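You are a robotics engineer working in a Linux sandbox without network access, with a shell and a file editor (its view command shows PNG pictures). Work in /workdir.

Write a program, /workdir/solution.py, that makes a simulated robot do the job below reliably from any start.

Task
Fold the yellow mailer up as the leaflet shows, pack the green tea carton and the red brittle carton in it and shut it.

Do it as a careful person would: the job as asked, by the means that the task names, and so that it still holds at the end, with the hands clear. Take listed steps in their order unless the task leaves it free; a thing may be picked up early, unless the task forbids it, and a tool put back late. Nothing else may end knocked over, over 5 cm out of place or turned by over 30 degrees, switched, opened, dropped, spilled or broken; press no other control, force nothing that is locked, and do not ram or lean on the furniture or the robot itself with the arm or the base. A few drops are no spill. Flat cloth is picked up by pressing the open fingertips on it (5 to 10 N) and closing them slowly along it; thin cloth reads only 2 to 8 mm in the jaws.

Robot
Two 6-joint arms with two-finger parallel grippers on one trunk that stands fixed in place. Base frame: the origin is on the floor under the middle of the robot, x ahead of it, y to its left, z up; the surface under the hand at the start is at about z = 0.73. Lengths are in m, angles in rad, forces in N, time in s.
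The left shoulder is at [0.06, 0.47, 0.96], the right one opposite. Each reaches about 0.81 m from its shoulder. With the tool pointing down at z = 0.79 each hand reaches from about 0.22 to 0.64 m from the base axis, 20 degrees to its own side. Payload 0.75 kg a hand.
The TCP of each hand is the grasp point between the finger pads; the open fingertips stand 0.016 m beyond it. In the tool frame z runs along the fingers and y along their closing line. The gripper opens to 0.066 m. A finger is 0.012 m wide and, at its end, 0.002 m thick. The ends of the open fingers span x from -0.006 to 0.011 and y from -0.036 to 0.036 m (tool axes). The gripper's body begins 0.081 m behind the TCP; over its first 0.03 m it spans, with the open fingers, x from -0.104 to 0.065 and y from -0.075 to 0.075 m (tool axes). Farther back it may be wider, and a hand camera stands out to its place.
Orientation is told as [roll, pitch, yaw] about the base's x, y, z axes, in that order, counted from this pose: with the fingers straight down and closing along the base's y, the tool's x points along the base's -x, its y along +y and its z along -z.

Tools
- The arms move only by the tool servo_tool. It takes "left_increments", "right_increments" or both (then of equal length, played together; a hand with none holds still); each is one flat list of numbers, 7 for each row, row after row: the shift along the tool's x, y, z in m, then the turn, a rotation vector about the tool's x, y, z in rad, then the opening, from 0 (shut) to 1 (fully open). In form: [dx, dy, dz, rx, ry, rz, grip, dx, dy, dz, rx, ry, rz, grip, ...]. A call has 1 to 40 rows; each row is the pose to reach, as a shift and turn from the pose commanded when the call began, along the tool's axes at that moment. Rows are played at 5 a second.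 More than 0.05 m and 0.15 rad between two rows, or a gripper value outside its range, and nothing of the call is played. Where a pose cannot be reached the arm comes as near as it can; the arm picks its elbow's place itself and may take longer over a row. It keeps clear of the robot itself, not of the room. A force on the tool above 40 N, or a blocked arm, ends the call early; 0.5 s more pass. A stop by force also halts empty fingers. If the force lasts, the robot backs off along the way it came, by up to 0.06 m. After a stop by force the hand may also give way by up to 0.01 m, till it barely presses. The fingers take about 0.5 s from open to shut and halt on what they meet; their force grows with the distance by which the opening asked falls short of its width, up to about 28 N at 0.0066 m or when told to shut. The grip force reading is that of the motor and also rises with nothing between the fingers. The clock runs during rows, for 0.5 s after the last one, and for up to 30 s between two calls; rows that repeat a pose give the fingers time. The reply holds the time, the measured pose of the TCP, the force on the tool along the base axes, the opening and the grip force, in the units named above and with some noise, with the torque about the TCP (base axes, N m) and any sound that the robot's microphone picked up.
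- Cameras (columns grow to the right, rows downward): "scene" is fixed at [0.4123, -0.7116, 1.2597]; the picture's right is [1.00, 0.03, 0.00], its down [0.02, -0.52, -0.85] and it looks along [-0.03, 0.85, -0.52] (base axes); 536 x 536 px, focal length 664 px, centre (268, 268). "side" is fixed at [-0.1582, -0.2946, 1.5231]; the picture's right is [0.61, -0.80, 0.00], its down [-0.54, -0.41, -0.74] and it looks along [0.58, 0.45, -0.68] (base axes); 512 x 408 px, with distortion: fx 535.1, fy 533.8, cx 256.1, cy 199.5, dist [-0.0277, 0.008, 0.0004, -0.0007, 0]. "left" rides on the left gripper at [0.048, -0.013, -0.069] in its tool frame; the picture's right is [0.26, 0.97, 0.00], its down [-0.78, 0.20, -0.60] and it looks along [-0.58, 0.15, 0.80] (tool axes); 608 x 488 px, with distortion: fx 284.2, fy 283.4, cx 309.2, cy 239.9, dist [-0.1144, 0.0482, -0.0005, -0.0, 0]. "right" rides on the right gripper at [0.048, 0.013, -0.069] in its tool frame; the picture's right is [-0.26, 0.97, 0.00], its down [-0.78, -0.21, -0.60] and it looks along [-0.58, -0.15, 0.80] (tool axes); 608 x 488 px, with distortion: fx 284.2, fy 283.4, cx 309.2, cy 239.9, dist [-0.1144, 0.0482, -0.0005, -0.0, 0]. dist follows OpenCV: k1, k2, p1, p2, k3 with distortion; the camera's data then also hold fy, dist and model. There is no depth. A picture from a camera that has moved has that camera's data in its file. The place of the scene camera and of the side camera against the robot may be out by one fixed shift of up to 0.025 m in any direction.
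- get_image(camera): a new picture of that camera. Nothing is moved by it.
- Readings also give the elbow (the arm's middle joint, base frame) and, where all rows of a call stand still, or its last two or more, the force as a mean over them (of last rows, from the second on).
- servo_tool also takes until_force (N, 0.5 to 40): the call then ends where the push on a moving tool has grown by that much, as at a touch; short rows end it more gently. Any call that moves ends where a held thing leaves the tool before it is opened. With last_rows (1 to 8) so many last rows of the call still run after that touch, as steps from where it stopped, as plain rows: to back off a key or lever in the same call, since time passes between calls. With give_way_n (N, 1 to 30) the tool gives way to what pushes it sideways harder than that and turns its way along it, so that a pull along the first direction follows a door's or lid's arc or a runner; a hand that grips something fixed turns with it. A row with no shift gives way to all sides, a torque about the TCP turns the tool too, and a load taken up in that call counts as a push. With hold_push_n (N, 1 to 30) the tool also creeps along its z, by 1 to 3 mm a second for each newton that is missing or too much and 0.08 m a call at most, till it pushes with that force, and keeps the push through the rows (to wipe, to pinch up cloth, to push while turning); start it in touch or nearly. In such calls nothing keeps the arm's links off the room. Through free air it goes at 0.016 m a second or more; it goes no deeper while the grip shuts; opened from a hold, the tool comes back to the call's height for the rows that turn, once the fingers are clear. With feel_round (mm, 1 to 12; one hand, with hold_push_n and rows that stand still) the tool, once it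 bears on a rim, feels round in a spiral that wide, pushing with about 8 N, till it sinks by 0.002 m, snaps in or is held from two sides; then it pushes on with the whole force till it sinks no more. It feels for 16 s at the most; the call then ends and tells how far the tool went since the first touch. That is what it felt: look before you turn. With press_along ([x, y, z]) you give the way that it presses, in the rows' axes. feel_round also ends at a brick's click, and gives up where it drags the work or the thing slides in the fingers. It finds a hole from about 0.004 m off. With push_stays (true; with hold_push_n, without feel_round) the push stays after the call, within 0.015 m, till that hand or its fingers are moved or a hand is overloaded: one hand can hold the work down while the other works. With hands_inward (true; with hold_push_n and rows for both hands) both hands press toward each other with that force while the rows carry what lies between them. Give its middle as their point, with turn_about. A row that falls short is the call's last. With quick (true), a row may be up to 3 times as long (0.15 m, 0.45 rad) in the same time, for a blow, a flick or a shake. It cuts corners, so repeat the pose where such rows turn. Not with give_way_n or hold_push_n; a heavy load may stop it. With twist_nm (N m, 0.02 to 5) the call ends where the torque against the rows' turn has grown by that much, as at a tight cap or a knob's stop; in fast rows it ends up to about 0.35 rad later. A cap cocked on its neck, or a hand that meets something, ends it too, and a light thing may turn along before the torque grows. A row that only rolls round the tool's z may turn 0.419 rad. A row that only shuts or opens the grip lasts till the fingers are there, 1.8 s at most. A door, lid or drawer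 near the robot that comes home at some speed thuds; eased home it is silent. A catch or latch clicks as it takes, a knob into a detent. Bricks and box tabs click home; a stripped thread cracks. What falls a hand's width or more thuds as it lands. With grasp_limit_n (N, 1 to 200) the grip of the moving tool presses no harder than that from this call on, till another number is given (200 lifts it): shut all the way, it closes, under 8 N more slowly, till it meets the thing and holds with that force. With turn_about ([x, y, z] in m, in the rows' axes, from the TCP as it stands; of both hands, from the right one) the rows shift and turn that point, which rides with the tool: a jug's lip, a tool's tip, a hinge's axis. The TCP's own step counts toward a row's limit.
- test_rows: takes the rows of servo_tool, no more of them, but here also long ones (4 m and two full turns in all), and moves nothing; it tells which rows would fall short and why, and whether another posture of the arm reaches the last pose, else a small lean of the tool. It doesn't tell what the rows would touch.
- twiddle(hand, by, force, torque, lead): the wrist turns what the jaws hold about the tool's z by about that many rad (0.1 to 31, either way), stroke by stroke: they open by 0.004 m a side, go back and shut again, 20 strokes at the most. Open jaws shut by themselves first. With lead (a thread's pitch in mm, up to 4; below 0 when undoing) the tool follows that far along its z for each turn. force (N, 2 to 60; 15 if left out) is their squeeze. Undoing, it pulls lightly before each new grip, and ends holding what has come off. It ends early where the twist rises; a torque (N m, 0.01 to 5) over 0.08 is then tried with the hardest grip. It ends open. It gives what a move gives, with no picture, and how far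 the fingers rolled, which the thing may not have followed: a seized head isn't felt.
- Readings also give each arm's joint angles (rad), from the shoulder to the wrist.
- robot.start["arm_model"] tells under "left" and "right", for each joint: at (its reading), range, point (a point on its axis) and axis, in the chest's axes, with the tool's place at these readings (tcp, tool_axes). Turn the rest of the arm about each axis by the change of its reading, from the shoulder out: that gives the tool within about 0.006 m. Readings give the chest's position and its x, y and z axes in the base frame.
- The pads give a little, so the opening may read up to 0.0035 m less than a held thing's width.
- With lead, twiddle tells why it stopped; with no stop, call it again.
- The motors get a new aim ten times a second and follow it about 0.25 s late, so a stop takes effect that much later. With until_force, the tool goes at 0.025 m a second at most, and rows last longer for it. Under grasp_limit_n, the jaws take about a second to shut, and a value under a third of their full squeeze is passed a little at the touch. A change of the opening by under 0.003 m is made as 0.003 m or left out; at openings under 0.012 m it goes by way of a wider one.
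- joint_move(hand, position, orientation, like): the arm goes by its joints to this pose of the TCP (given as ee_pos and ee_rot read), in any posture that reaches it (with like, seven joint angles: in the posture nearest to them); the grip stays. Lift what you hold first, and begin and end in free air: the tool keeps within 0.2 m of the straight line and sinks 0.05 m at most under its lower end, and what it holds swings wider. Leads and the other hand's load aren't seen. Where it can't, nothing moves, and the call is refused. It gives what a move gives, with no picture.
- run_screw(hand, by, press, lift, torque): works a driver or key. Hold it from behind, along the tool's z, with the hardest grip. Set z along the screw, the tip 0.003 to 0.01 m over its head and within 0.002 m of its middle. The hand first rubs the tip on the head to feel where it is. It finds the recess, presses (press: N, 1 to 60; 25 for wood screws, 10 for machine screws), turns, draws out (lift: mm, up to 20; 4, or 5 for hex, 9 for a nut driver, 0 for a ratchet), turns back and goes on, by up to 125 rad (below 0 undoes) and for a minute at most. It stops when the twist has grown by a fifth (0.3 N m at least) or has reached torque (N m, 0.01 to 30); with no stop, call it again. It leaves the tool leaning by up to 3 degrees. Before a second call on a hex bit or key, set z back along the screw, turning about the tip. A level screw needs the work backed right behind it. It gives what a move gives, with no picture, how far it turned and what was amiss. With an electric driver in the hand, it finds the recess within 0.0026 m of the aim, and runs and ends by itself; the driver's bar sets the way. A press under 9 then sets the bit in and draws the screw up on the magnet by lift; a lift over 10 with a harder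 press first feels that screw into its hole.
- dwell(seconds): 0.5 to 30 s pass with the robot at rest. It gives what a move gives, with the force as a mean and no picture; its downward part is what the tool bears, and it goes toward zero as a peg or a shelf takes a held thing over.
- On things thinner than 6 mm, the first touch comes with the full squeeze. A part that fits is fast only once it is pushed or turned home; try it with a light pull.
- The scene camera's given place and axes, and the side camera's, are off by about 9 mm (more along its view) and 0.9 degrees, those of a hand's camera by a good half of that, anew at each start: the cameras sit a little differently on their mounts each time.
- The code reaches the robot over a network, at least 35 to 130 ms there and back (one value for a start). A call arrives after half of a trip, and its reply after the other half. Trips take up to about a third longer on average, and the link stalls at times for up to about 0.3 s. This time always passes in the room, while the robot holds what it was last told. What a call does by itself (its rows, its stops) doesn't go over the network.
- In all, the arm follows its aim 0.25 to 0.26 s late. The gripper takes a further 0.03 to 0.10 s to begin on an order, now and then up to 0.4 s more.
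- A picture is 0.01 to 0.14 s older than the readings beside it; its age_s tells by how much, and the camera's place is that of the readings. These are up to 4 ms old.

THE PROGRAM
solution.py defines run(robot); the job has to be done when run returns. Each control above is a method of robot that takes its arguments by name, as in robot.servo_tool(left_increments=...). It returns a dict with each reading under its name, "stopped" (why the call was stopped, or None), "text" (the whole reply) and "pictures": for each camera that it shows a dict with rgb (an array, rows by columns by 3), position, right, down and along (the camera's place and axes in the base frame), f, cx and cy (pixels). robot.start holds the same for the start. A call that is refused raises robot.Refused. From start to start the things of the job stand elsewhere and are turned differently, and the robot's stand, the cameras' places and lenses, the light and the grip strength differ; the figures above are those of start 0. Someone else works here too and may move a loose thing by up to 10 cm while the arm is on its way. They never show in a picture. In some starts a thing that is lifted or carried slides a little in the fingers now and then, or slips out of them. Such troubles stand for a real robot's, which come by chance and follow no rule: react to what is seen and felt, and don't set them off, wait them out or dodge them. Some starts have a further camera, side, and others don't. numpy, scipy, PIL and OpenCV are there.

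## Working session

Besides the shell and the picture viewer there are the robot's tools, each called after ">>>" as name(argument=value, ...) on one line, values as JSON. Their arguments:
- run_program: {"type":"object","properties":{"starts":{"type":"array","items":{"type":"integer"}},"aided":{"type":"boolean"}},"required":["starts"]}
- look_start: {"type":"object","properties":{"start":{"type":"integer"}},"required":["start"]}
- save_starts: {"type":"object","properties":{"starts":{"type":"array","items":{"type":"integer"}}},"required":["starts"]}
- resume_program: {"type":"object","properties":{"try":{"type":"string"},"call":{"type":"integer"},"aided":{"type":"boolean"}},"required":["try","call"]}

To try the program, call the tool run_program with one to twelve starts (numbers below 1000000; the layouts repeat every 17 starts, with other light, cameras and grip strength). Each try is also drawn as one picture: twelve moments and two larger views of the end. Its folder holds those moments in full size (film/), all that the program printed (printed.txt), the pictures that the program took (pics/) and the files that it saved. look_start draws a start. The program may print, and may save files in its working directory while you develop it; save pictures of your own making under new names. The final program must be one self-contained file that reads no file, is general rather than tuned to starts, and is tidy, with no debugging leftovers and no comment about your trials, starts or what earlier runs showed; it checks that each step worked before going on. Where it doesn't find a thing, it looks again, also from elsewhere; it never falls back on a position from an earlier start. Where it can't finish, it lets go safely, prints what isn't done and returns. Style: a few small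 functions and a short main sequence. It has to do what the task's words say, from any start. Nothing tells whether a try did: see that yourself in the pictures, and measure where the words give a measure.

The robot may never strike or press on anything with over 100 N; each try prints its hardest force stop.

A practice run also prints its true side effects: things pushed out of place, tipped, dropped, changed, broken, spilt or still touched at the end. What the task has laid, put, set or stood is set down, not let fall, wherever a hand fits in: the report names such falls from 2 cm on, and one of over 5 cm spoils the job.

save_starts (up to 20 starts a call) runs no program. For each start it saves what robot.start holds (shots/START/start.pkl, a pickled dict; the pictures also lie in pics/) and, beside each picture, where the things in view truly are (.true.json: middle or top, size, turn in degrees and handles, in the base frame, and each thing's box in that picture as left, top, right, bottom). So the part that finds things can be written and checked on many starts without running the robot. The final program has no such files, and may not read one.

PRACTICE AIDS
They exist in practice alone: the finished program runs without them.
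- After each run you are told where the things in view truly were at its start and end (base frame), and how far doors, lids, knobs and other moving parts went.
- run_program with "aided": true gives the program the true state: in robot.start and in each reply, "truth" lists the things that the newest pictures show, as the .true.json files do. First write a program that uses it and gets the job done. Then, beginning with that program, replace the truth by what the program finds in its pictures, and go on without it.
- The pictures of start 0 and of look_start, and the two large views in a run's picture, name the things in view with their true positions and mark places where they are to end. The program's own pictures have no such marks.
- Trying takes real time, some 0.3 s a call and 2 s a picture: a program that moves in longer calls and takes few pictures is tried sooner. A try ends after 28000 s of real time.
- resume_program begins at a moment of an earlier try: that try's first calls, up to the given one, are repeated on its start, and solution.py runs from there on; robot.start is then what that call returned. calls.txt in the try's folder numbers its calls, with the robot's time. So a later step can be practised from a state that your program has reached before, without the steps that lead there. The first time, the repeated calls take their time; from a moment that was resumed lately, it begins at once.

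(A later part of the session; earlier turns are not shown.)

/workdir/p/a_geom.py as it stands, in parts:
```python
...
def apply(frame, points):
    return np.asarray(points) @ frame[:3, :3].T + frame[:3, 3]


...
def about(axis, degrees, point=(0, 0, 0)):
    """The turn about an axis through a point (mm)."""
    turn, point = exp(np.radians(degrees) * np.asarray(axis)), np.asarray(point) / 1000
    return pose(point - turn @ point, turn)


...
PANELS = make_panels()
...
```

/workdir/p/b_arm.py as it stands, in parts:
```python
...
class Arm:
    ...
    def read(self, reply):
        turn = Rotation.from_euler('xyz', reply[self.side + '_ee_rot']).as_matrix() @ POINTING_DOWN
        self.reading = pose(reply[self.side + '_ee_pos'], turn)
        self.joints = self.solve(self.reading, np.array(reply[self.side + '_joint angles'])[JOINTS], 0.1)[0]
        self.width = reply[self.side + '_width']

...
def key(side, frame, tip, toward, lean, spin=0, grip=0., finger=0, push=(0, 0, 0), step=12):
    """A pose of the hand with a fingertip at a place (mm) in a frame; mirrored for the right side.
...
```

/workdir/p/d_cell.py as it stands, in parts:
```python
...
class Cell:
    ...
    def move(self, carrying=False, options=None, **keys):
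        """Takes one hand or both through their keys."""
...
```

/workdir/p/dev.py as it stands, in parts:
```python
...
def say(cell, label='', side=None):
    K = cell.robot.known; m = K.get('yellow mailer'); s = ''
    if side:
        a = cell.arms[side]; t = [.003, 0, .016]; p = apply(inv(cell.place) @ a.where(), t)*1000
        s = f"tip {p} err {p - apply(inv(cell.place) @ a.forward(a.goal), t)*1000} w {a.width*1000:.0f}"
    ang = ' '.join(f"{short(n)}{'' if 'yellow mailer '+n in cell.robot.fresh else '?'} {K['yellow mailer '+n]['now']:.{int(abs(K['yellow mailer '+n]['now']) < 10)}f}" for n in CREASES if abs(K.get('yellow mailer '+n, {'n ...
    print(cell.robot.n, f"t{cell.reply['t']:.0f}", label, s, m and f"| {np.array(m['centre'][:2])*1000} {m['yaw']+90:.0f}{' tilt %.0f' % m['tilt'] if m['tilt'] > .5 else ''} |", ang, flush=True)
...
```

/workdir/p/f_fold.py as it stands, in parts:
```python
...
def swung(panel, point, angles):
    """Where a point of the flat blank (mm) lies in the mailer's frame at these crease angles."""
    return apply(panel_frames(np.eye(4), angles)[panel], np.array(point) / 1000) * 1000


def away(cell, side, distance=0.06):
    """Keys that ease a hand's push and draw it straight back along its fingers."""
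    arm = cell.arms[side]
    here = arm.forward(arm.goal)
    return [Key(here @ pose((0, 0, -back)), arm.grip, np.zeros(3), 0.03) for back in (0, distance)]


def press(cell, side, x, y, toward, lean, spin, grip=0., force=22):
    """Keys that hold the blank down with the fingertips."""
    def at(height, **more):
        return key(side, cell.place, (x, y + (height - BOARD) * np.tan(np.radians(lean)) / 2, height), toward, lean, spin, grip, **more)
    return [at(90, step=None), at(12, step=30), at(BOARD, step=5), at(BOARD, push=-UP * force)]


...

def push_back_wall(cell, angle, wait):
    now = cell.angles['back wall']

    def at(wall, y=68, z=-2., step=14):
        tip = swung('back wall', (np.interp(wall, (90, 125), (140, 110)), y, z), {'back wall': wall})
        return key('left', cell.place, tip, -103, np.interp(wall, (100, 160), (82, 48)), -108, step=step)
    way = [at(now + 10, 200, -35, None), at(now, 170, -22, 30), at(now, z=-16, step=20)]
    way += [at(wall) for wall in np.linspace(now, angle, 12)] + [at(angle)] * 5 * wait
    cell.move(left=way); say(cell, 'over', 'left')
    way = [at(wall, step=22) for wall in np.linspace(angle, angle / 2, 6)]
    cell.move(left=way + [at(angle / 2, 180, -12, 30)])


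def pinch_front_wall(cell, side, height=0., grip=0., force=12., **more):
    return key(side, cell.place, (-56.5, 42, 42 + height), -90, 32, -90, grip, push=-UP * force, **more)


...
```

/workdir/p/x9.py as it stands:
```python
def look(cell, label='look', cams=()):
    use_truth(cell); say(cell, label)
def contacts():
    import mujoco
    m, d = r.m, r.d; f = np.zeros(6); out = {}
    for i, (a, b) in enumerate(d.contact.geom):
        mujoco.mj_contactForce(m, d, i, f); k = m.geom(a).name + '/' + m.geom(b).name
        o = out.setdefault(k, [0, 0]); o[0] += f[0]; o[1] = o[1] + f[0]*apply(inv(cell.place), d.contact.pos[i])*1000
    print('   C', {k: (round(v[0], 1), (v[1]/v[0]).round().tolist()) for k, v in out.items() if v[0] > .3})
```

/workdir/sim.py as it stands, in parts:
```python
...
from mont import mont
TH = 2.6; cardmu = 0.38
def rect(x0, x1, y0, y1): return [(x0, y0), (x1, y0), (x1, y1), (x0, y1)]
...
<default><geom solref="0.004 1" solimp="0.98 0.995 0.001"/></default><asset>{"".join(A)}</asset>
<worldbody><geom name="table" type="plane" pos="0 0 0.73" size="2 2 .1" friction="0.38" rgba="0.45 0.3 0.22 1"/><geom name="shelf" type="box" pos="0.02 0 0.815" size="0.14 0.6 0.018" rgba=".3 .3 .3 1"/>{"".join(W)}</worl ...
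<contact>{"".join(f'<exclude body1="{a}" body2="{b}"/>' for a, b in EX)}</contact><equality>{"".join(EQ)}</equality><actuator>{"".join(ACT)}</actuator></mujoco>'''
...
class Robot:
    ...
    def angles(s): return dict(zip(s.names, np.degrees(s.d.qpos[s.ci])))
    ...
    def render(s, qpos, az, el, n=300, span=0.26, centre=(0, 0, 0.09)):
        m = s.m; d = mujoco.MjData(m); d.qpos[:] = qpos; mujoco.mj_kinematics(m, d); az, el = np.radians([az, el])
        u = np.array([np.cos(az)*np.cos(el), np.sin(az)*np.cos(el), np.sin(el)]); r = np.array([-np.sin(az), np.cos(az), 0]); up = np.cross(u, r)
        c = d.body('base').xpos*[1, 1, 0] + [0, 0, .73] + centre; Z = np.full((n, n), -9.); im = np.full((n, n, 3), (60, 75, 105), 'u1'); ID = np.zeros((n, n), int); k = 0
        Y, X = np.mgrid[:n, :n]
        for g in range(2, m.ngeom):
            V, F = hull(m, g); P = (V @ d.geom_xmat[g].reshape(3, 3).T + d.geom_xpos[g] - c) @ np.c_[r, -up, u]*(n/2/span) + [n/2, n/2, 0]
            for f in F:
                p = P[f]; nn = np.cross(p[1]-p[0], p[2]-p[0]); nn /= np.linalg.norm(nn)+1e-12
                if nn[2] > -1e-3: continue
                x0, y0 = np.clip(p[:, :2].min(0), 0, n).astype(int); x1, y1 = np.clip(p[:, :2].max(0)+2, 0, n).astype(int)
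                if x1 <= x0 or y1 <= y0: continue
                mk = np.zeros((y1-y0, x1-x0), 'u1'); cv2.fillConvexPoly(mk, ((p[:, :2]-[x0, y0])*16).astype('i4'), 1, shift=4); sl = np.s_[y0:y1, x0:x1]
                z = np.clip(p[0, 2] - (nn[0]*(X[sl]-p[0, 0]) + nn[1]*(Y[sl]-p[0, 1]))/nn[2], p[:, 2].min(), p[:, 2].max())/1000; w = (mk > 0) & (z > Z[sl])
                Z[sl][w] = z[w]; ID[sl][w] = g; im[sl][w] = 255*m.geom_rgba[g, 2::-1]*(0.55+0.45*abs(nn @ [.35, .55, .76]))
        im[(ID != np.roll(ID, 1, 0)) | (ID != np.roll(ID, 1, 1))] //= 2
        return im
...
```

```bash
cd /workdir && python3 - <<'EOF'
s = open('sim.py').read()
s = s.replace('''{"".join(W)}</worldbody>''', '''<body pos="{LEAF} 0.135 0.73" euler="0 0 0.1"><body euler="0 0.44 0"><geom name="leaflet" type="box" pos="0.003 0 0.16" size="0.003 0.19 0.16" rgba=".5 .5 .5 1"/></body></body>{"".join(W)}</worldbody>''')
s = s.replace("TH = 2.6; cardmu = 0.38", "TH = 2.6; cardmu = 0.45; LEAF = 0.61")
s = s.replace("for g in range(2, m.ngeom):\n            V, F", "for g in range(2, m.ngeom):\n            if m.geom(g).name == 'leaflet': continue\n            V, F")
open('sim.py', 'w').write(s)
s = open('p/f_fold.py').read()
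old = s[s.index("def push_back_wall"):s.index("def pinch_front_wall")]
new = '''def behind_lid(cell, wall, gap=2., y=68, tilt=0., step=14):
    """A key with the shut left fingers behind the back wall, the floor tilted about the front wall's crease."""
    tip = swung('back wall', (np.interp(wall, (90, 130), (142, 112)), y, -gap), {'back wall': wall})
    tip = apply(about((0, -1, 0), tilt, PANELS['front wall'].hinge + (0,)), tip / 1000) * 1000
    toward, lean = np.interp(wall + tilt, (60, 100), (-100, -117)), np.interp(wall, (100, 160), (82, 48))
    return key('left', cell.place, tip, toward, lean, -108, step=step)


def reach_behind_lid(cell):
    now = cell.angles['back wall']
    return [key('left', cell.place, (20, 200, 130), -90, 40, -140, step=None), behind_lid(cell, now + 10, 30, 200, step=None),
            behind_lid(cell, now, 18, 170, step=30), behind_lid(cell, now, 14, step=20)]


def crease_front_wall(cell, tilt):
    """Holds the flat front wall down and lifts the rest of the blank, so that its crease takes a set."""
    now = cell.angles['back wall']
    cell.move(right=press(cell, 'right', -88, 60, -88, 45, -90, force=20))
    cell.move(left=reach_behind_lid(cell))
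    way = [behind_lid(cell, now + np.interp(part, (0, 0.15, 1), (0, 14, 24)), tilt=part * tilt) for part in np.linspace(0, 1, 11)]
    cell.move(left=way + way[-1:] * 10); say(cell, 'tilted', 'left')
    cell.move(left=[key._replace(step=0.025) for key in way[::-2]] + [behind_lid(cell, now, 18, 170, step=30), behind_lid(cell, now + 10, 30, 200, step=30)])
    cell.move(right=away(cell, 'right', 0.1))


def push_back_wall(cell, angle, wait):
    now = cell.angles['back wall']
    way = reach_behind_lid(cell) + [behind_lid(cell, wall) for wall in np.linspace(now, angle, 12)] + [behind_lid(cell, angle)] * 5 * wait
    cell.move(left=way); say(cell, 'over', 'left')
    way = [behind_lid(cell, wall, step=22) for wall in np.linspace(angle, angle / 2, 6)]
    cell.move(left=way + [behind_lid(cell, angle / 2, 12, 180, step=30)])


'''
s = s.replace(old, new)
open('p/f_fold.py', 'w').write(s)
EOF
python3 rep.py p/x9.py "
setup(place=(.38,.12,0), BW=53,LLW=14); r.film(.5)
crease_front_wall(cell, 50); look(cell); hits(); save('creased')
sheet.update(k=12, views=[(-90,5)], span=.3, n=220)
cell.move(left=[key('left', cell.place, (-120, 25, 100), 0, 4, 180, 1, 1, step=None)]); r.every=None
cell.move(right=press(cell, 'right', 28, 73, -85, 45, 180)); look(cell)
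push_front_wall(cell, 156, 5); look(cell); hits()
cell.move(right=away(cell, 'right', .1) + press(cell, 'right', 5, 160, -90, 45, -90, 1)); look(cell); save('bw0')
push_back_wall(cell, 165, 5); look(cell)
"
```

```text
3 t22 tilted tip [-26.3  68.4 161.8] err [1.7 0.4 0.5] w -2 | [358.4 122.6] -0 tilt 52 | FW 52 BW 71 lid 3.5 TF 1.0 LLW 15 RLW 13
5 t28 look  | [373.6 114.4] 3 | FW 23 BW 47 lid -2.9 TF 0.7 LLW 15 RLW 13
   HITS {'front wall/right finger1': 11.8, 'front wall/right finger-1': 11.8, 'left lid wing/left finger-1': 0.9, 'lid/left finger-1': 1.0, 'right rail/right outer wall': 0.3, 'right block/right lid wing': 0.3}
8 t42 look  | [330.5  62.9] 11 tilt 25 | FW 23 BW 25 lid 1.9 TF 1.4 LLW 14 RLW 13
   HITS {'left block/left lid wing': 3.6, 'back wall/right finger1': 11.8, 'right rail/right outer wall': 2.4, 'back wall/right finger-1': 9.7}Traceback (most recent call last):
  File "/workdir/rep.py", line 22, in <module>
    try: exec(sys.argv[2])
         ~~~~^^^^^^^^^^^^^
  File "<string>", line 7, in <module>
  File "/workdir/p/f_fold.py", line 85, in push_front_wall
    cell.move(left=way); say(cell, 'over', 'left')
    ~~~~~~~~~^^^^^^^^^^
  File "/workdir/p/d_cell.py", line 24, in move
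    routes = {side: self.arms[side].route(way) for side, way in keys.items()}
                    ~~~~~~~~~~~~~~~~~~~~~^^^^^
  File "/workdir/p/b_arm.py", line 96, in route
    raise Trouble(f'the {self.side} hand cannot reach {key.pose[:3, 3].round(3)}')
Trouble: the left hand cannot reach [0.2 0.  0.8]
```

```bash
cd /workdir && ls && ls p && wc -l p/*.py && cat p/a_geom.py
```

```text
__pycache__
an1.py
an2.py
an3.py
an4.py
an5.py
an6.py
an7.py
an8.py
clear.py
fits.pkl
flat.py
geo.py
last
lib.py
mk
mkp
mont.py
p
pics
rep.py
runs
shots
sim.py
solution.py
src
start0
t1.py
t2.py
t3.py
t4.py
t5.py
t6.py
t7.py
v
a_geom.py
b_arm.py
c_see.py
d_cell.py
dev.py
f_fold.py
x1.py
x10.py
x11.py
x2.py
x3.py
x4.py
x5.py
x6.py
x7.py
x8.py
x9.py
  123 p/a_geom.py
  140 p/b_arm.py
  283 p/c_see.py
  139 p/d_cell.py
   61 p/dev.py
  216 p/f_fold.py
   24 p/x1.py
   22 p/x10.py
   21 p/x11.py
   17 p/x2.py
   22 p/x3.py
   31 p/x4.py
   20 p/x5.py
   36 p/x6.py
   32 p/x7.py
    7 p/x8.py
    9 p/x9.py
 1203 total
"""Folds the yellow mailer, packs the two cartons in it and shuts it.

The mailer's frame has its origin under the middle of the floor panel, x toward the lid and y to
the left. Places on the mailer are given in mm and degrees for its left half and mirrored for the right.
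"""
import re
from collections import namedtuple

import cv2
import numpy as np
from scipy.optimize import least_squares
from scipy.spatial.transform import Rotation

TABLE = 0.73
BOARD = 2.6
OPENING = 0.066
SIDES = {'left': 1, 'right': -1}
OTHER = {'left': 'right', 'right': 'left'}


class Trouble(Exception):
    """A step did not work out."""


# ---------------------------------------------------------------- geometry

def exp(vector):
    return cv2.Rodrigues(np.asarray(vector, float))[0]


def log(matrix):
    return Rotation.from_matrix(matrix).as_rotvec()


def pose(place=(0, 0, 0), turn=np.eye(3)):
    result = np.eye(4)
    result[:3, :3], result[:3, 3] = turn, place
    return result


def inv(frame):
    return pose(-frame[:3, :3].T @ frame[:3, 3], frame[:3, :3].T)


def apply(frame, points):
    return np.asarray(points) @ frame[:3, :3].T + frame[:3, 3]


def gap(a, b):
    """Shift and turn that lead from pose b to pose a."""
    return np.r_[a[:3, 3] - b[:3, 3], log(a[:3, :3] @ b[:3, :3].T)]


def moved(frame, change):
    return pose(frame[:3, 3] + change[:3], exp(change[3:]) @ frame[:3, :3])


def unit(vectors):
    return vectors / (np.linalg.norm(vectors, axis=-1, keepdims=True) + 1e-12)


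def about(axis, degrees, point=(0, 0, 0)):
    """The turn about an axis through a point (mm)."""
    turn, point = exp(np.radians(degrees) * np.asarray(axis)), np.asarray(point) / 1000
    return pose(point - turn @ point, turn)


def on_table(x, y, degrees):
    return pose([x, y, TABLE], exp([0, 0, np.radians(degrees)]))


def heading(frame):
    return np.degrees(np.arctan2(frame[1, 0], frame[0, 0]))


# ---------------------------------------------------------------- the mailer

Panel = namedtuple('Panel', 'parent hinge axis outline')


def both_halves(half):
    return half + [(x, -y) for x, y in reversed(half)]


def make_panels():
    panels = {
        'floor': Panel(None, None, None, both_halves([(-56.5, 93.2), (56.5, 93.2)])),
        'front wall': Panel('floor', (-56.5, 0), (0, 1, 0), both_halves(
            [(-110.5, 0.1), (-112, 5.3), (-115.8, 9.1), (-121, 10.5), (-121, 90), (-56.5, 90)])),
        'back wall': Panel('floor', (56.5, 0), (0, -1, 0), both_halves([(56.5, 90), (121.5, 90)])),
        'lid': Panel('back wall', (121.5, 0), (0, -1, 0), both_halves([(121.5, 82), (231.4, 82)])),
        'tuck flap': Panel('lid', (231.4, 0), (0, -1, 0), both_halves(
            [(231.4, 77.5), (269, 77.5), (279.5, 74.7), (287.2, 67), (290, 56.5)]))}
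    ear = [(60, 90), (60, 138), (63, 142), (104, 142), (117, 117), (119, 90)]
    inner = [(-53.8, 165), (-51, 228.4), (-40, 228.4), (-38.5, 231), (-21, 231), (-19.5, 228.4)]
    inner += [(-x, y) for x, y in reversed(inner)]
    for side, sign in SIDES.items():
        for name, parent, outline in (
                ('front ear', 'front wall', [(-x, y) for x, y in reversed(ear)]),
                ('back ear', 'back wall', ear),
                ('outer wall', 'floor', [(-57.5, 93.2), (-57.5, 158.3), (57.5, 158.3), (57.5, 93.2)]),
                ('wall top', side + ' outer wall', [(-53.8, 158.3), (-53.8, 165), (53.8, 165), (53.8, 158.3)]),
                ('inner wall', side + ' wall top', inner),
                ('lid wing', 'lid', [(124.6, 82), (127.5, 95), (134.6, 108), (147.8, 122), (170, 138),
                                     (205, 138), (224, 82)])):
            outline = [(x, sign * y) for x, y in outline][::sign]
            panels[f'{side} {name}'] = Panel(parent, (0, outline[0][1]), (sign, 0, 0), outline)
    return panels


PANELS = make_panels()
CREASES = list(PANELS)[1:]


def panel_frames(place, angles):
    """For each panel, the frame that takes points of the flat blank to where they are now."""
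    frames = {'floor': place}
    for name in CREASES:
        parent, hinge, axis, _ = PANELS[name]
        frames[name] = frames[parent] @ about(axis, angles.get(name, 0), (*hinge, BOARD / 2))
    return frames
```

```bash
cd /workdir && cat p/b_arm.py
```

```text
# ---------------------------------------------------------------- the arms

JOINTS = [0, 1, 3, 4, 5, 6]
STIFFNESS = np.array([100, 265, 227, 40, 80, 20.])
PLAY = np.array([.006, .011, .007, .003, .002, .004])
SAG = np.array([0, -.007, .002, 0, 0, 0])
POINTING_DOWN = np.diag([-1., 1., -1.])

Key = namedtuple('Key', 'pose grip push step')


def camera_pose(picture):
    axes = np.array([picture['right'], picture['down'], picture['along']]).T
    return pose(picture['position'], Rotation.from_matrix(axes).as_matrix())


class Arm:
    """One arm's kinematics, its calibration and what it was last told."""

    def __init__(self, start, side):
        model, chest = start['arm_model'][side], np.array(start['chest position'])
        self.side = side
        self.home = np.array(model['at'])[JOINTS]
        self.limits = np.array(model['range'])[JOINTS].T + [[0.02], [-0.02]]
        self.points = np.array(model['point'])[JOINTS] + chest
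        self.axes = unit(np.array(model['axis'])[JOINTS])
        self.tool = pose(model['tcp'] + chest, Rotation.from_matrix(np.array(model['tool_axes']).T).as_matrix())
        self.offsets = np.zeros(6)
        self.grip = min(1., start[side + '_width'] / OPENING)
        self.read(start)
        self.restart()
        self.mount = inv(self.reading) @ camera_pose(start['pictures'][side])

    def read(self, reply):
        turn = Rotation.from_euler('xyz', reply[self.side + '_ee_rot']).as_matrix() @ POINTING_DOWN
        self.reading = pose(reply[self.side + '_ee_pos'], turn)
        self.joints = self.solve(self.reading, np.array(reply[self.side + '_joint angles'])[JOINTS], 0.1)[0]
        self.width = reply[self.side + '_width']

    def restart(self):
        """Takes the measured pose as the commanded one."""
        self.command, self.goal = self.reading, self.joints + self.offsets
        self.lead, self.push = np.zeros(6), np.zeros(3)

    def chain(self, joints):
        """The tool's pose and the Jacobian."""
        frame, points, axes = np.eye(4), [], []
        for point, axis, angle in zip(self.points, self.axes, joints - self.home):
            points.append(apply(frame, point))
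            axes.append(frame[:3, :3] @ axis)
            turn = exp(axis * angle)
            frame = frame @ pose(point - turn @ point, turn)
        frame = frame @ self.tool
        return frame, np.r_[np.cross(axes, frame[:3, 3] - points).T, np.transpose(axes)]

    def forward(self, joints):
        return self.chain(joints)[0]

    def solve(self, target, joints, slack=0.):
        """The joints for a pose, near the given ones, and whether they reach it."""
        for _ in range(50):
            frame, jacobian = self.chain(joints)
            miss = gap(target, frame)
            if np.abs(miss).max() < 1e-5:
                return joints, True
            change = np.linalg.solve(jacobian.T @ jacobian + 1e-5 * np.eye(6), jacobian.T @ miss)
            joints = joints + change * min(1, 0.3 / np.abs(change).max())
            joints = np.clip(joints, self.limits[0] - slack, self.limits[1] + slack)
        return joints, False

    def posture(self, target):
        """Joints for a pose with the wrist bent down, whatever the present ones are."""
        for roll in (0, 2, -2):
            joints, reached = self.solve(target, np.array([0.9, 0.5, 1.2, 0, 1.2, roll]))
            if reached and abs(joints[3]) < 2.2:
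                return joints
        raise Trouble(f'the {self.side} hand cannot reach {target[:3, 3].round(3)}')

    def where(self):
        return self.forward(self.joints + self.offsets)

    def route(self, keys):
        """Rows (joints, grip, push) through the keys: straight, or by the joints for a key with no step."""
        rows, joints, grip, push = [], self.goal, self.grip, self.push
        for key in keys:
            begin = self.forward(joints)
            if key.step is None:
                way = [joints, self.posture(key.pose)]
            else:
                way, change = [joints], gap(key.pose, begin)
                sizes = np.linalg.norm([change[:3] / key.step, change[3:] / 0.12, (key.push - push) / 8], axis=1)
                count = max(1, int(np.ceil(sizes.max())))
                for part in np.outer(np.arange(1, count + 1) / count, change):
                    reached, found = self.solve(moved(begin, part), way[-1])
                    if not found:
                        raise Trouble(f'the {self.side} hand cannot reach {key.pose[:3, 3].round(3)}')
                    way.append(reached)
            way = [row for a, b in zip(way, way[1:]) for row in self.between(a, b)]
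            for part, row in zip(np.arange(1, len(way) + 1) / len(way), way):
                rows.append((row, grip + part * (key.grip - grip), push + part * (key.push - push)))
            joints, grip, push = rows[-1]
        return rows

    def between(self, a, b):
        """Evenly spaced joints from a to b, close enough for the rows' limits."""
        for count in range(max(1, int(np.abs(b - a).max() / 0.2)), 200):
            way = np.linspace(a, b, count + 1)
            poses = [self.forward(joints) for joints in way]
            steps = np.array([gap(p, q) for p, q in zip(poses, poses[1:])])
            if np.linalg.norm(steps[:, :3], axis=1).max() < 0.038 and np.linalg.norm(steps[:, 3:], axis=1).max() < 0.125:
                break
        return list(way[1:])

    def rejoin(self, rows):
        return [(joints, *rows[0][1:]) for joints in self.between(self.goal, rows[0][0])] + rows[1:]

    def increments(self, rows):
        """The rows as servo_tool takes them, led on for the joints' friction, their sag and the push."""
        numbers, origin = [], inv(self.command)
        for joints, self.grip, self.push in rows:
            self.lead = np.clip(self.lead + 3 * (joints - self.goal), -PLAY, PLAY)
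            self.goal = joints
            strain = self.chain(joints)[1][:3].T @ self.push / STIFFNESS
            self.command = self.forward(joints - self.offsets + self.lead + SAG + strain)
            step = origin @ self.command
            numbers += [*step[:3, 3], *log(step[:3, :3]), np.clip(self.grip, 0, 1)]
        return [float(number) for number in numbers]


def key(side, frame, tip, toward, lean, spin=0, grip=0., finger=0, push=(0, 0, 0), step=12):
    """A pose of the hand with a fingertip at a place (mm) in a frame; mirrored for the right side.

    The fingers point down, leaning toward an azimuth. With spin 0 or 180 the jaws lie in the plane of
    the lean, and finger is 1 for the lower tip, -1 for the upper one and 0 for the middle between them.
    """
    mirror = np.diag([1, SIDES[side], 1])
    turn = (about((0, 0, 1), toward - 90) @ about((1, 0, 0), lean))[:3, :3] @ POINTING_DOWN @ exp([0, 0, np.radians(spin)])
    point = np.array([0.003, -finger * np.cos(np.radians(spin)) * (grip * OPENING / 2 + 0.0005), 0.016])
    local = pose(mirror @ (np.array(tip) / 1000 - turn @ point), mirror @ turn @ mirror)
    return Key(frame @ local, grip, frame[:3, :3] @ mirror @ push, step and step / 1000)
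```

```bash
cd /workdir && cat p/d_cell.py && cat p/f_fold.py
```

```text
# ---------------------------------------------------------------- the cell

class Cell:
    """The robot and what is known of the mailer."""

    def __init__(self, robot):
        self.robot, self.reply = robot, robot.start
        self.arms = {side: Arm(robot.start, side) for side in SIDES}
        self.place, self.angles = None, dict.fromkeys(CREASES, 0.)
        self.fixed = {name: camera_pose(picture) for name, picture in robot.start['pictures'].items() if name not in SIDES}

    def view(self, camera, doubt=(0.002, 0.005)):
        picture = self.robot.get_image(camera=camera)['pictures'][camera]
        frame = self.fixed[camera] if camera in self.fixed else self.arms[camera].where() @ self.arms[camera].mount
        return View(picture, frame, doubt)

    def frames(self, **changes):
        return panel_frames(self.place, {**self.angles, **changes})

    def move(self, carrying=False, options=None, **keys):
        """Takes one hand or both through their keys."""
        routes = {side: self.arms[side].route(way) for side, way in keys.items()}
        while any(routes.values()):
            count = min(40, max(map(len, routes.values())))
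            rows = {side: (route + route[-1:] * count)[:count] for side, route in routes.items() if route}
            numbers = {side + '_increments': self.arms[side].increments(rows[side]) for side in rows}
            self.reply = self.robot.servo_tool(**numbers, **(options or {}))
            for arm in self.arms.values():
                arm.read(self.reply)
            stop = self.reply['stopped']
            if stop:
                for side in rows:
                    self.arms[side].restart()
                if carrying or 'left the tool' not in stop:
                    raise Trouble(stop)
                count = int(re.search(r'row (\d+)', self.reply['text']).group(1))
            routes = {side: routes[side][count:] for side in rows}
            if stop:
                routes = {side: self.arms[side].rejoin(route or rows[side][-1:]) for side, route in routes.items()}


# ---------------------------------------------------------------- calibration

FLAT = dict.fromkeys(CREASES, 0.)
RIGID = np.full(6 + len(CREASES), 1e-6)
NARROWING = (0.02, 0.014, 0.01, 0.006, 0.004, 0.0025, 0.0015, 0.0015)
CALIBRATION_POSES = (((0.02, 0.14, 0.19), -80, 25, 180), ((0, 0.13, 0.09), -90, 35, 115), ((0.04, 0.14, 0.08), -85, 45, -130),
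                     ((-0.01, 0.15, 0.11), -140, 20, -155), ((0.06, 0.14, 0.07), -100, 62, -100), ((0.02, 0.15, 0.11), -75, 18, 140))
Sighting = namedtuple('Sighting', 'side joints camera weights')


def place_camera(view, place, search):
    """The pose of a view's camera in the frame of the flat blank, and the weights of its errors."""
    starts = [place] + ([seek([view], FLAT)] if search else [])
    best = max((fit([view], start, FLAT, RIGID, NARROWING) for start in starts), key=lambda found: found.score)
    if best.score < 15 or best.share < 0.5:
        raise Trouble('the flat mailer is not seen clearly')
    spread = np.linalg.inv(best.information[-6:, -6:]) + np.diag(np.repeat([0.0004, 0.002], 3) ** 2)
    return inv(best.place) @ best.cameras[0], np.linalg.cholesky(np.linalg.inv(spread)).T


def adjust_arms(cell, sightings, mounts, place):
    """Finds the joint offsets, the camera mounts and the blank's place that explain the sightings."""
    spread = np.r_[np.tile([.015, .015, .015, .05, .04, .05, .004, .004, .009, .008, .008, .008], 2), .03, .03, .05]

    def misses(scaled):
        values = scaled * spread
        for (side, arm), own in zip(cell.arms.items(), values[:24].reshape(2, 12)):
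            arm.offsets, arm.mount = own[:6], mounts[side] @ pose(own[6:9], exp(own[9:]))
        cell.place = moved(place, np.r_[values[24:26], 0, 0, 0, values[26]])
        return np.concatenate([scaled] + [
            weights @ gap(cell.arms[side].forward(joints + cell.arms[side].offsets) @ cell.arms[side].mount, cell.place @ camera)
            for side, joints, camera, weights in sightings])
    before = {side: arm.offsets for side, arm in cell.arms.items()}
    left_over = misses(least_squares(misses, np.zeros(len(spread)), loss='soft_l1', f_scale=2).x)[len(spread):]
    for side, arm in cell.arms.items():
        arm.goal = arm.goal + arm.offsets - before[side]
    return np.sqrt(np.mean(left_over.reshape(-1, 6) ** 2, axis=1))


def calibrate(cell):
    """Looks at the flat blank from several poses to learn where the hands truly are. Gives the views."""
    mounts = {side: arm.mount for side, arm in cell.arms.items()}
    place = cell.place = seek([cell.view(camera) for camera in (*cell.fixed, *SIDES)], FLAT)
    middle = pose([np.clip(place[0, 3], 0.32, 0.36), np.clip(place[1, 3], 0.08, 0.13), TABLE])
    sightings, views = [], []
    for number, (tip, *posture) in enumerate(CALIBRATION_POSES):
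        cell.move(**{side: [key(side, middle, np.array(tip) * 1000, *posture, grip=1, step=None)] for side in SIDES})
        for side, arm in cell.arms.items():
            view = cell.view(side, (0.012, 0.05) if number < 2 else (0.005, 0.02))
            try:
                sightings.append(Sighting(side, arm.joints, *place_camera(view, cell.place, number < 2)))
                views.append(view)
            except Trouble:
                print('no sighting', number, side); continue
        misfit = adjust_arms(cell, sightings, mounts, place)
    print('misfit', misfit.round(1))
    for name in list(cell.fixed):
        try:
            cell.fixed[name] = cell.place @ place_camera(cell.view(name, (0.015, 0.015)), cell.place, True)[0]
        except Trouble:
            del cell.fixed[name]; print('dropped', name)
    for view, sighting in zip(views, sightings):
        view.frame = cell.place @ sighting.camera
    return views


# ---------------------------------------------------------------- keeping track of the mailer

def recognise(views, place, angles, loose):
    """Fits the mailer to the views; the loose creases may have any angle."""
    doubt = np.r_[0.02, 0.02, 0.0005, 0.003, 0.003, 0.1, np.radians([1 + min(5, abs(angles[name]) / 3) for name in CREASES])]
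    found = fit(views, place, angles, doubt, NARROWING, loose)
    if found.share < 0.6:
        starts = [seek(views, angles)]
        found = max([found] + [fit(views, start, angles, doubt, NARROWING, loose) for start in starts], key=lambda one: one.score)
    if not loose:
        return found
    angles = dict(found.angles)
    for number, crease in enumerate(loose):
        def support(degrees):
            frames = panel_frames(found.place, {**angles, crease: degrees})
            known = {name: frames[name] for name in NAMES if not set(lineage(name)) & set(loose[number + 1:])}
            return rate(views, found.cameras, known, 0.004)[0]
        angles[crease] = max(range(-12, 121, 4), key=support)
        doubt[6 + CREASES.index(crease)] = 0.1
    return fit(views, found.place, angles, doubt, NARROWING[3:])


def survey(cell, side, *loose):
    """Looks where the mailer is, as this side's hand sees it above all, and how its creases are bent."""
    views = [cell.view(side, (0.001, 0.004)), cell.view(OTHER[side], (0.0025, 0.006))]
    views += [cell.view(name, (0.003, 0.001)) for name in cell.fixed]
    found = recognise(views, cell.place, cell.angles, loose); logged(cell, views, loose, found)
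    if found.score < 15:
        raise Trouble('the mailer is not seen clearly')
    cell.place, cell.angles = on_table(*found.place[:2, 3], heading(found.place)), found.angles


# ---------------------------------------------------------------- folding

UP = np.array([0., 0., 1.])
SPRING_BACK = 25


def swung(panel, point, angles):
    """Where a point of the flat blank (mm) lies in the mailer's frame at these crease angles."""
    return apply(panel_frames(np.eye(4), angles)[panel], np.array(point) / 1000) * 1000


def away(cell, side, distance=0.06):
    """Keys that ease a hand's push and draw it straight back along its fingers."""
    arm = cell.arms[side]
    here = arm.forward(arm.goal)
    return [Key(here @ pose((0, 0, -back)), arm.grip, np.zeros(3), 0.03) for back in (0, distance)]


def press(cell, side, x, y, toward, lean, spin, grip=0., force=22):
    """Keys that hold the blank down with the fingertips."""
    def at(height, **more):
        return key(side, cell.place, (x, y + (height - BOARD) * np.tan(np.radians(lean)) / 2, height), toward, lean, spin, grip, **more)
    return [at(90, step=None), at(12, step=30), at(BOARD, step=5), at(BOARD, push=-UP * force)]


def drag(cell, target):
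    """Slides the blank over the table under the fingertips of both hands."""
    here = cell.place

    def tip(side, place, height):
        spots = [np.array([x, SIDES[side] * y, height]) / 1000 for x, y in ((0, 130), (85, 120), (185, 115))]
        return apply(place, next(spot for spot in spots if apply(here, spot)[0] > max(0.275, here[0, 3] - 0.045)))

    def at(side, place, height, push=(0, 0, 0), step=12):
        return key(side, pose(tip(side, place, height)), (0, 0, 0), -90, 25 if side == 'left' else 42, 180, push=push, step=step)
    cell.move(**{side: [at(side, here, 90, step=None)] for side in SIDES})
    ways = {side: [at(side, here, 14, step=38), at(side, here, BOARD, step=4), at(side, here, BOARD, -UP * 7)] for side in SIDES}
    for side, way in ways.items():
        shift = (tip(side, target, 0) - tip(side, here, 0)) * (1, SIDES[side], 1)
        pull = 2.5 * shift / max(np.linalg.norm(shift), 0.01) - UP * 7
        for part in np.linspace(0, 1, 13)[1:]:
            change = part * gap(target, here)
            way.append(at(side, pose(here[:3, 3] + change[:3], exp(change[3:]) @ here[:3, :3]), BOARD, pull, 30))
        way += [way[-1], at(side, target, BOARD, -UP * 4), at(side, target, BOARD), at(side, target, 90, step=30)]
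    cell.move(**ways)
    cell.place = target
    survey(cell, 'left')


def pry(cell, flap, edge, toward, force, angle=48):
    """Bends a flat flap up by pushing on its cut edge with one left fingertip, along the flap."""
    out = -np.array([np.cos(np.radians(toward)), np.sin(np.radians(toward)), 0])
    edge = np.array([*edge, 0.])
    length = (edge - (*PANELS[flap].hinge, 0)) @ out
    hinge = edge - length * out

    def at(tip, push=(0, 0, 0), step=5, lean=4):
        return key('left', cell.place, tip, toward, lean, 180, 1, 1, push, step)

    def arc(degrees, share=1., beyond=1):
        along = out * np.cos(np.radians(degrees)) + UP * np.sin(np.radians(degrees))
        return at(hinge + along * (length + beyond), -along * force * share, 5 if beyond == 1 else 15, np.interp(degrees, (0, 50), (4, 12)))
    cell.move(left=[at(edge + out * 12 + UP * 70, step=None)])
    survey(cell, 'left')
    way = [at(edge + out * 12 + UP * 4, step=20), at(edge + out * 5, step=3), at(edge + out, -out * 2 - UP, 2), at(edge + out, -out * force - UP)]
    cell.move(left=way + [arc(degrees) for degrees in range(0, angle + 1, 4)]); say(cell, 'pried', 'left')
    cell.move(left=[arc(angle, 0.5), arc(angle, 0), arc(angle, 0, 30)])
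    survey(cell, 'left', flap)


def push_front_wall(cell, angle, wait):
    slope = np.array([np.sin(np.radians(16.5)), 0, -np.cos(np.radians(16.5))])

    def at(wall, shift=(0, 0, 0), force=0., step=12):
        hinge, along = np.array([-56.5, -35, 1]), np.array([-np.cos(np.radians(wall)), 0, np.sin(np.radians(wall))])
        tip = hinge + along * 64.5 + np.interp(wall, (50, 74), (9, 17)) * (slope if wall < 74 else -along) + shift
        frame = cell.place @ pose(tip / 1000) @ about((-1, 0, 0), np.interp(wall, (60, 110), (0, 15)))
        return key('left', frame, (0, 0, 0), 0, 12, 180, 1, 1, -along * force, step)
    now = cell.angles['front wall']
    way = [at(now, (-14, 0, 30), step=20), at(now, (-12, 0, 0)), at(now, step=4)]
    way += [at(wall, force=np.interp(wall, (40, 60), (3, 0)), step=7) for wall in np.linspace(now, 74, 9)]
    way += [at(wall) for wall in np.linspace(74, angle, 7)[1:]] + [at(angle)] * 5 * wait
    cell.move(left=way); say(cell, 'over', 'left')
    cell.move(left=[at(wall, step=20) for wall in np.linspace(angle, 74, 5)] + [at(74, (-5, 0, 55), step=25)])


def swing_lid(cell, angle, wait):
    def at(wall, y, lean, z=0., lid=None, step=14):
        angles = {'back wall': wall, 'lid': min(10, wall / 4) if lid is None else lid}
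        frame = cell.place @ pose(swung('lid', (160, y, z), angles) / 1000) @ about((0, -1, 0), min(1.2 * wall, 78))
        return key('left', frame, (0, 0, 0), -95, lean, 180, 1, 1, step=step)
    way = [at(0, 175, 55, 50, step=None), at(0, 152, 55, 3), at(0, 104, 55, 2.5, step=8), at(10, 92, 62, step=8), at(22, 80, 74), at(38, 70, 86)]
    way += [at(wall, 70, 88) for wall in np.linspace(38, angle, 8)[1:]] + [at(angle, 70, 88)] * 5 * wait
    cell.move(left=way); say(cell, 'swung', 'left')
    way = [at(wall, 70, 88, -10, 0, 25) for wall in np.linspace(angle, angle / 2, 4)]
    cell.move(left=way + [at(angle / 2, 175, 88, -15, 0, step=30)])


def behind_lid(cell, wall, gap=2., y=68, tilt=0., step=14):
    """A key with the shut left fingers behind the back wall, the floor tilted about the front wall's crease."""
    tip = swung('back wall', (np.interp(wall, (90, 130), (142, 112)), y, -gap), {'back wall': wall})
    tip = apply(about((0, -1, 0), tilt, PANELS['front wall'].hinge + (0,)), tip / 1000) * 1000
    toward, lean = np.interp(wall + tilt, (60, 100), (-100, -117)), np.interp(wall, (100, 160), (82, 48))
    return key('left', cell.place, tip, toward, lean, -108, step=step)


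def reach_behind_lid(cell):
    now = cell.angles['back wall']
    return [key('left', cell.place, (20, 200, 130), -90, 40, -140, step=None), behind_lid(cell, now + 10, 30, 200, step=None),
            behind_lid(cell, now, 18, 170, step=30), behind_lid(cell, now, 14, step=20)]


def crease_front_wall(cell, tilt):
    """Holds the flat front wall down and lifts the rest of the blank, so that its crease takes a set."""
    now = cell.angles['back wall']
    cell.move(right=press(cell, 'right', -88, 60, -88, 45, -90, force=20))
    cell.move(left=reach_behind_lid(cell))
    way = [behind_lid(cell, now + np.interp(part, (0, 0.15, 1), (0, 14, 24)), tilt=part * tilt) for part in np.linspace(0, 1, 11)]
    cell.move(left=way + way[-1:] * 10); say(cell, 'tilted', 'left')
    cell.move(left=[key._replace(step=0.025) for key in way[::-2]] + [behind_lid(cell, now, 18, 170, step=30), behind_lid(cell, now + 10, 30, 200, step=30)])
    cell.move(right=away(cell, 'right', 0.1))


def push_back_wall(cell, angle, wait):
    now = cell.angles['back wall']
    way = reach_behind_lid(cell) + [behind_lid(cell, wall) for wall in np.linspace(now, angle, 12)] + [behind_lid(cell, angle)] * 5 * wait
    cell.move(left=way); say(cell, 'over', 'left')
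    way = [behind_lid(cell, wall, step=22) for wall in np.linspace(angle, angle / 2, 6)]
    cell.move(left=way + [behind_lid(cell, angle / 2, 12, 180, step=30)])


def pinch_front_wall(cell, side, height=0., grip=0., force=12., **more):
    return key(side, cell.place, (-56.5, 42, 42 + height), -90, 32, -90, grip, push=-UP * force, **more)


def take_front_wall(cell, side):
    return [pinch_front_wall(cell, side, 60, 0.7, 0, step=None), pinch_front_wall(cell, side, 0, 0.7, 0, step=20),
            *[pinch_front_wall(cell, side, 0, grip, 0) for grip in (0.3, 0, 0, 0)], pinch_front_wall(cell, side)]


def leave_front_wall(cell, side):
    return [pinch_front_wall(cell, side, 0, grip, 0) for grip in (0, 0.3, 0.6, 0.6)] + [pinch_front_wall(cell, side, 60, 0.6, 0, step=25)]


def behind_back_wall(cell, side, wall, gap=0., y=70, **more):
    return key(side, cell.place, swung('back wall', (108, y, -2 - gap), {'back wall': wall}), -113, 70, -90, **more)


def push_ear(cell, side, end, angle, wait):
    wall, ear, sign = end + ' wall', f'left {end} ear', 1 if end == 'back' else -1
    height, lean = (12, 53) if end == 'back' else (25, 58)

    def at(turn, z=0., step=10, shift=(0, 0, 0)):
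        tip = swung(ear, (sign * (56.5 + height), 132, z), {wall: cell.angles[wall], ear: turn})
        return key(side, cell.place, tip + shift, -90 + sign * np.interp(turn, (60, 150), (0, 18)), lean, 180, step=step)
    now = cell.angles[f'{side} {end} ear']
    way = [at(now, -18, None, (0, 60, 70)), at(now, -18, 30, (0, 25, 0)), at(now, -18, 15)]
    way += [at(turn, np.interp(turn, (0, 90, 150), (-6, -1, -4))) for turn in np.linspace(now, angle, 11)[1:]]
    cell.move(**{side: way + way[-1:] * 5 * wait}); say(cell, 'ear over', side)
    way = [at(turn, -3, 18) for turn in np.linspace(angle, angle / 2, 5)]
    cell.move(**{side: way + [at(angle / 2, -3, 35, (0, 90, 60))]})


def chain_point(outer, top, reach, z=0.):
    angles = {'left outer wall': outer, 'left wall top': top / 2, 'left inner wall': top / 2}
    return swung('left inner wall', (0, 165 + reach, z), angles)


def raise_side(cell, side, wait):
    other = OTHER[side]

    def at(tip, step=14):
        return key(side, cell.place, tip + np.array([-12, 0, 0]), -90, 50, 180, 1, 1, step=step)

    def holding(degrees, force):
        held = pinch_front_wall(cell, other, force=force)
        tilt = cell.place @ about((SIDES[side], 0, 0), degrees, (0, -SIDES[side] * 93, 0)) @ inv(cell.place)
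        return held._replace(pose=pose(UP * degrees / 1000) @ tilt @ held.pose, step=0.005)
    cell.move(**{side: [at((0, 250, 60), None), at((0, 250, 4))], other: [holding(0, 0), holding(6, 0)]}); say(cell, 'lifted', side)
    cell.move(**{side: [at((0, 192, 4), 10)]}); say(cell, 'under', side)
    cell.move(**{other: [holding(0, 0), holding(0, 12)]}); say(cell, 'down', side)
    way = [at(chain_point(outer, np.interp(outer, (0, 90), (10, 30)), 24)) for outer in np.linspace(0, 90, 10)]
    way += [at(chain_point(92, 45, 22))] * 5 * wait
    cell.move(**{side: way}); say(cell, 'up', side)
    rest = chain_point(45, 15, 22, -12)
    cell.move(**{side: [at(chain_point(70, 30, 22), 20), at(rest, 20), at(rest + (0, 75, 25), 25)]})


def roll_side(cell, side):
    def jaws(inner, outer, step=9, grip=None):
        inner, outer = np.array(inner[-2:]), np.array(outer[-2:])
        across = inner - outer
        lean = np.degrees(np.arctan2(across[1], -across[0]))
        tilt = about((0, -1, 0), np.interp(lean, (30, 55), (22, 8)))
        frame = cell.place @ pose(np.array([-8, *(inner + outer) / 2]) * (1, SIDES[side], 1) / 1000) @ tilt
        return key(side, frame, (0, 0, 0), -90, lean, 180, min(1, np.linalg.norm(across) / 66) if grip is None else grip, step=step)

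    def leading(tip, step=12):
        return jaws(tip, tip + np.array([0, 38, -54]), step)
    outer, top = cell.angles[side + ' outer wall'], cell.angles[side + ' wall top'] + cell.angles[side + ' inner wall']
    start = chain_point(outer, top, 42, -16)
    way = [leading(start + (0, 30, 30), 25), leading(start, 20)]
    way += [leading(chain_point(*angles, 44, -1)) for angles in np.linspace((outer, top), (91, 42), 6)]
    cell.move(**{side: way}); say(cell, 'upright', side)
    way = [jaws(chain_point(90, turn, 46, -1), (95, np.interp(turn, (42, 90, 120, 150, 180), (50, 42, 31, 23, 20)))) for turn in np.linspace(50, 150, 11)]
    cell.move(**{side: way}); say(cell, 'down', side)
    other = OTHER[side]
    cell.move(**{other: leave_front_wall(cell, other) + [behind_back_wall(cell, other, 75, 25, 190, step=None)]}); look(cell, 'left FW', ('scene',))
    cell.move(**{other: [behind_back_wall(cell, other, 75, 15, step=25), behind_back_wall(cell, other, 92, step=5)]}); say(cell, 'pushed', other)
    cell.move(**{side: [jaws((84, 20), (95, 20), 5, grip) for grip in (0.3, 0.1, 0, 0, 0, 0)]}); say(cell, 'squeeze', side)
    cell.move(**{side: [jaws((84, 20), (95, 20), grip=0.4)] * 4}); say(cell, 'open', side)
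    here = cell.arms[side].forward(cell.arms[side].goal)
    cell.move(**{side: [Key(here @ pose((0, 0, -0.09)), 0.4, np.zeros(3), 0.02)]}); say(cell, 'out', side)
    cell.move(**{other: [behind_back_wall(cell, other, 75, 15, step=8), behind_back_wall(cell, other, 75, 25, 190, step=25)]}); say(cell, 'free', other)
```

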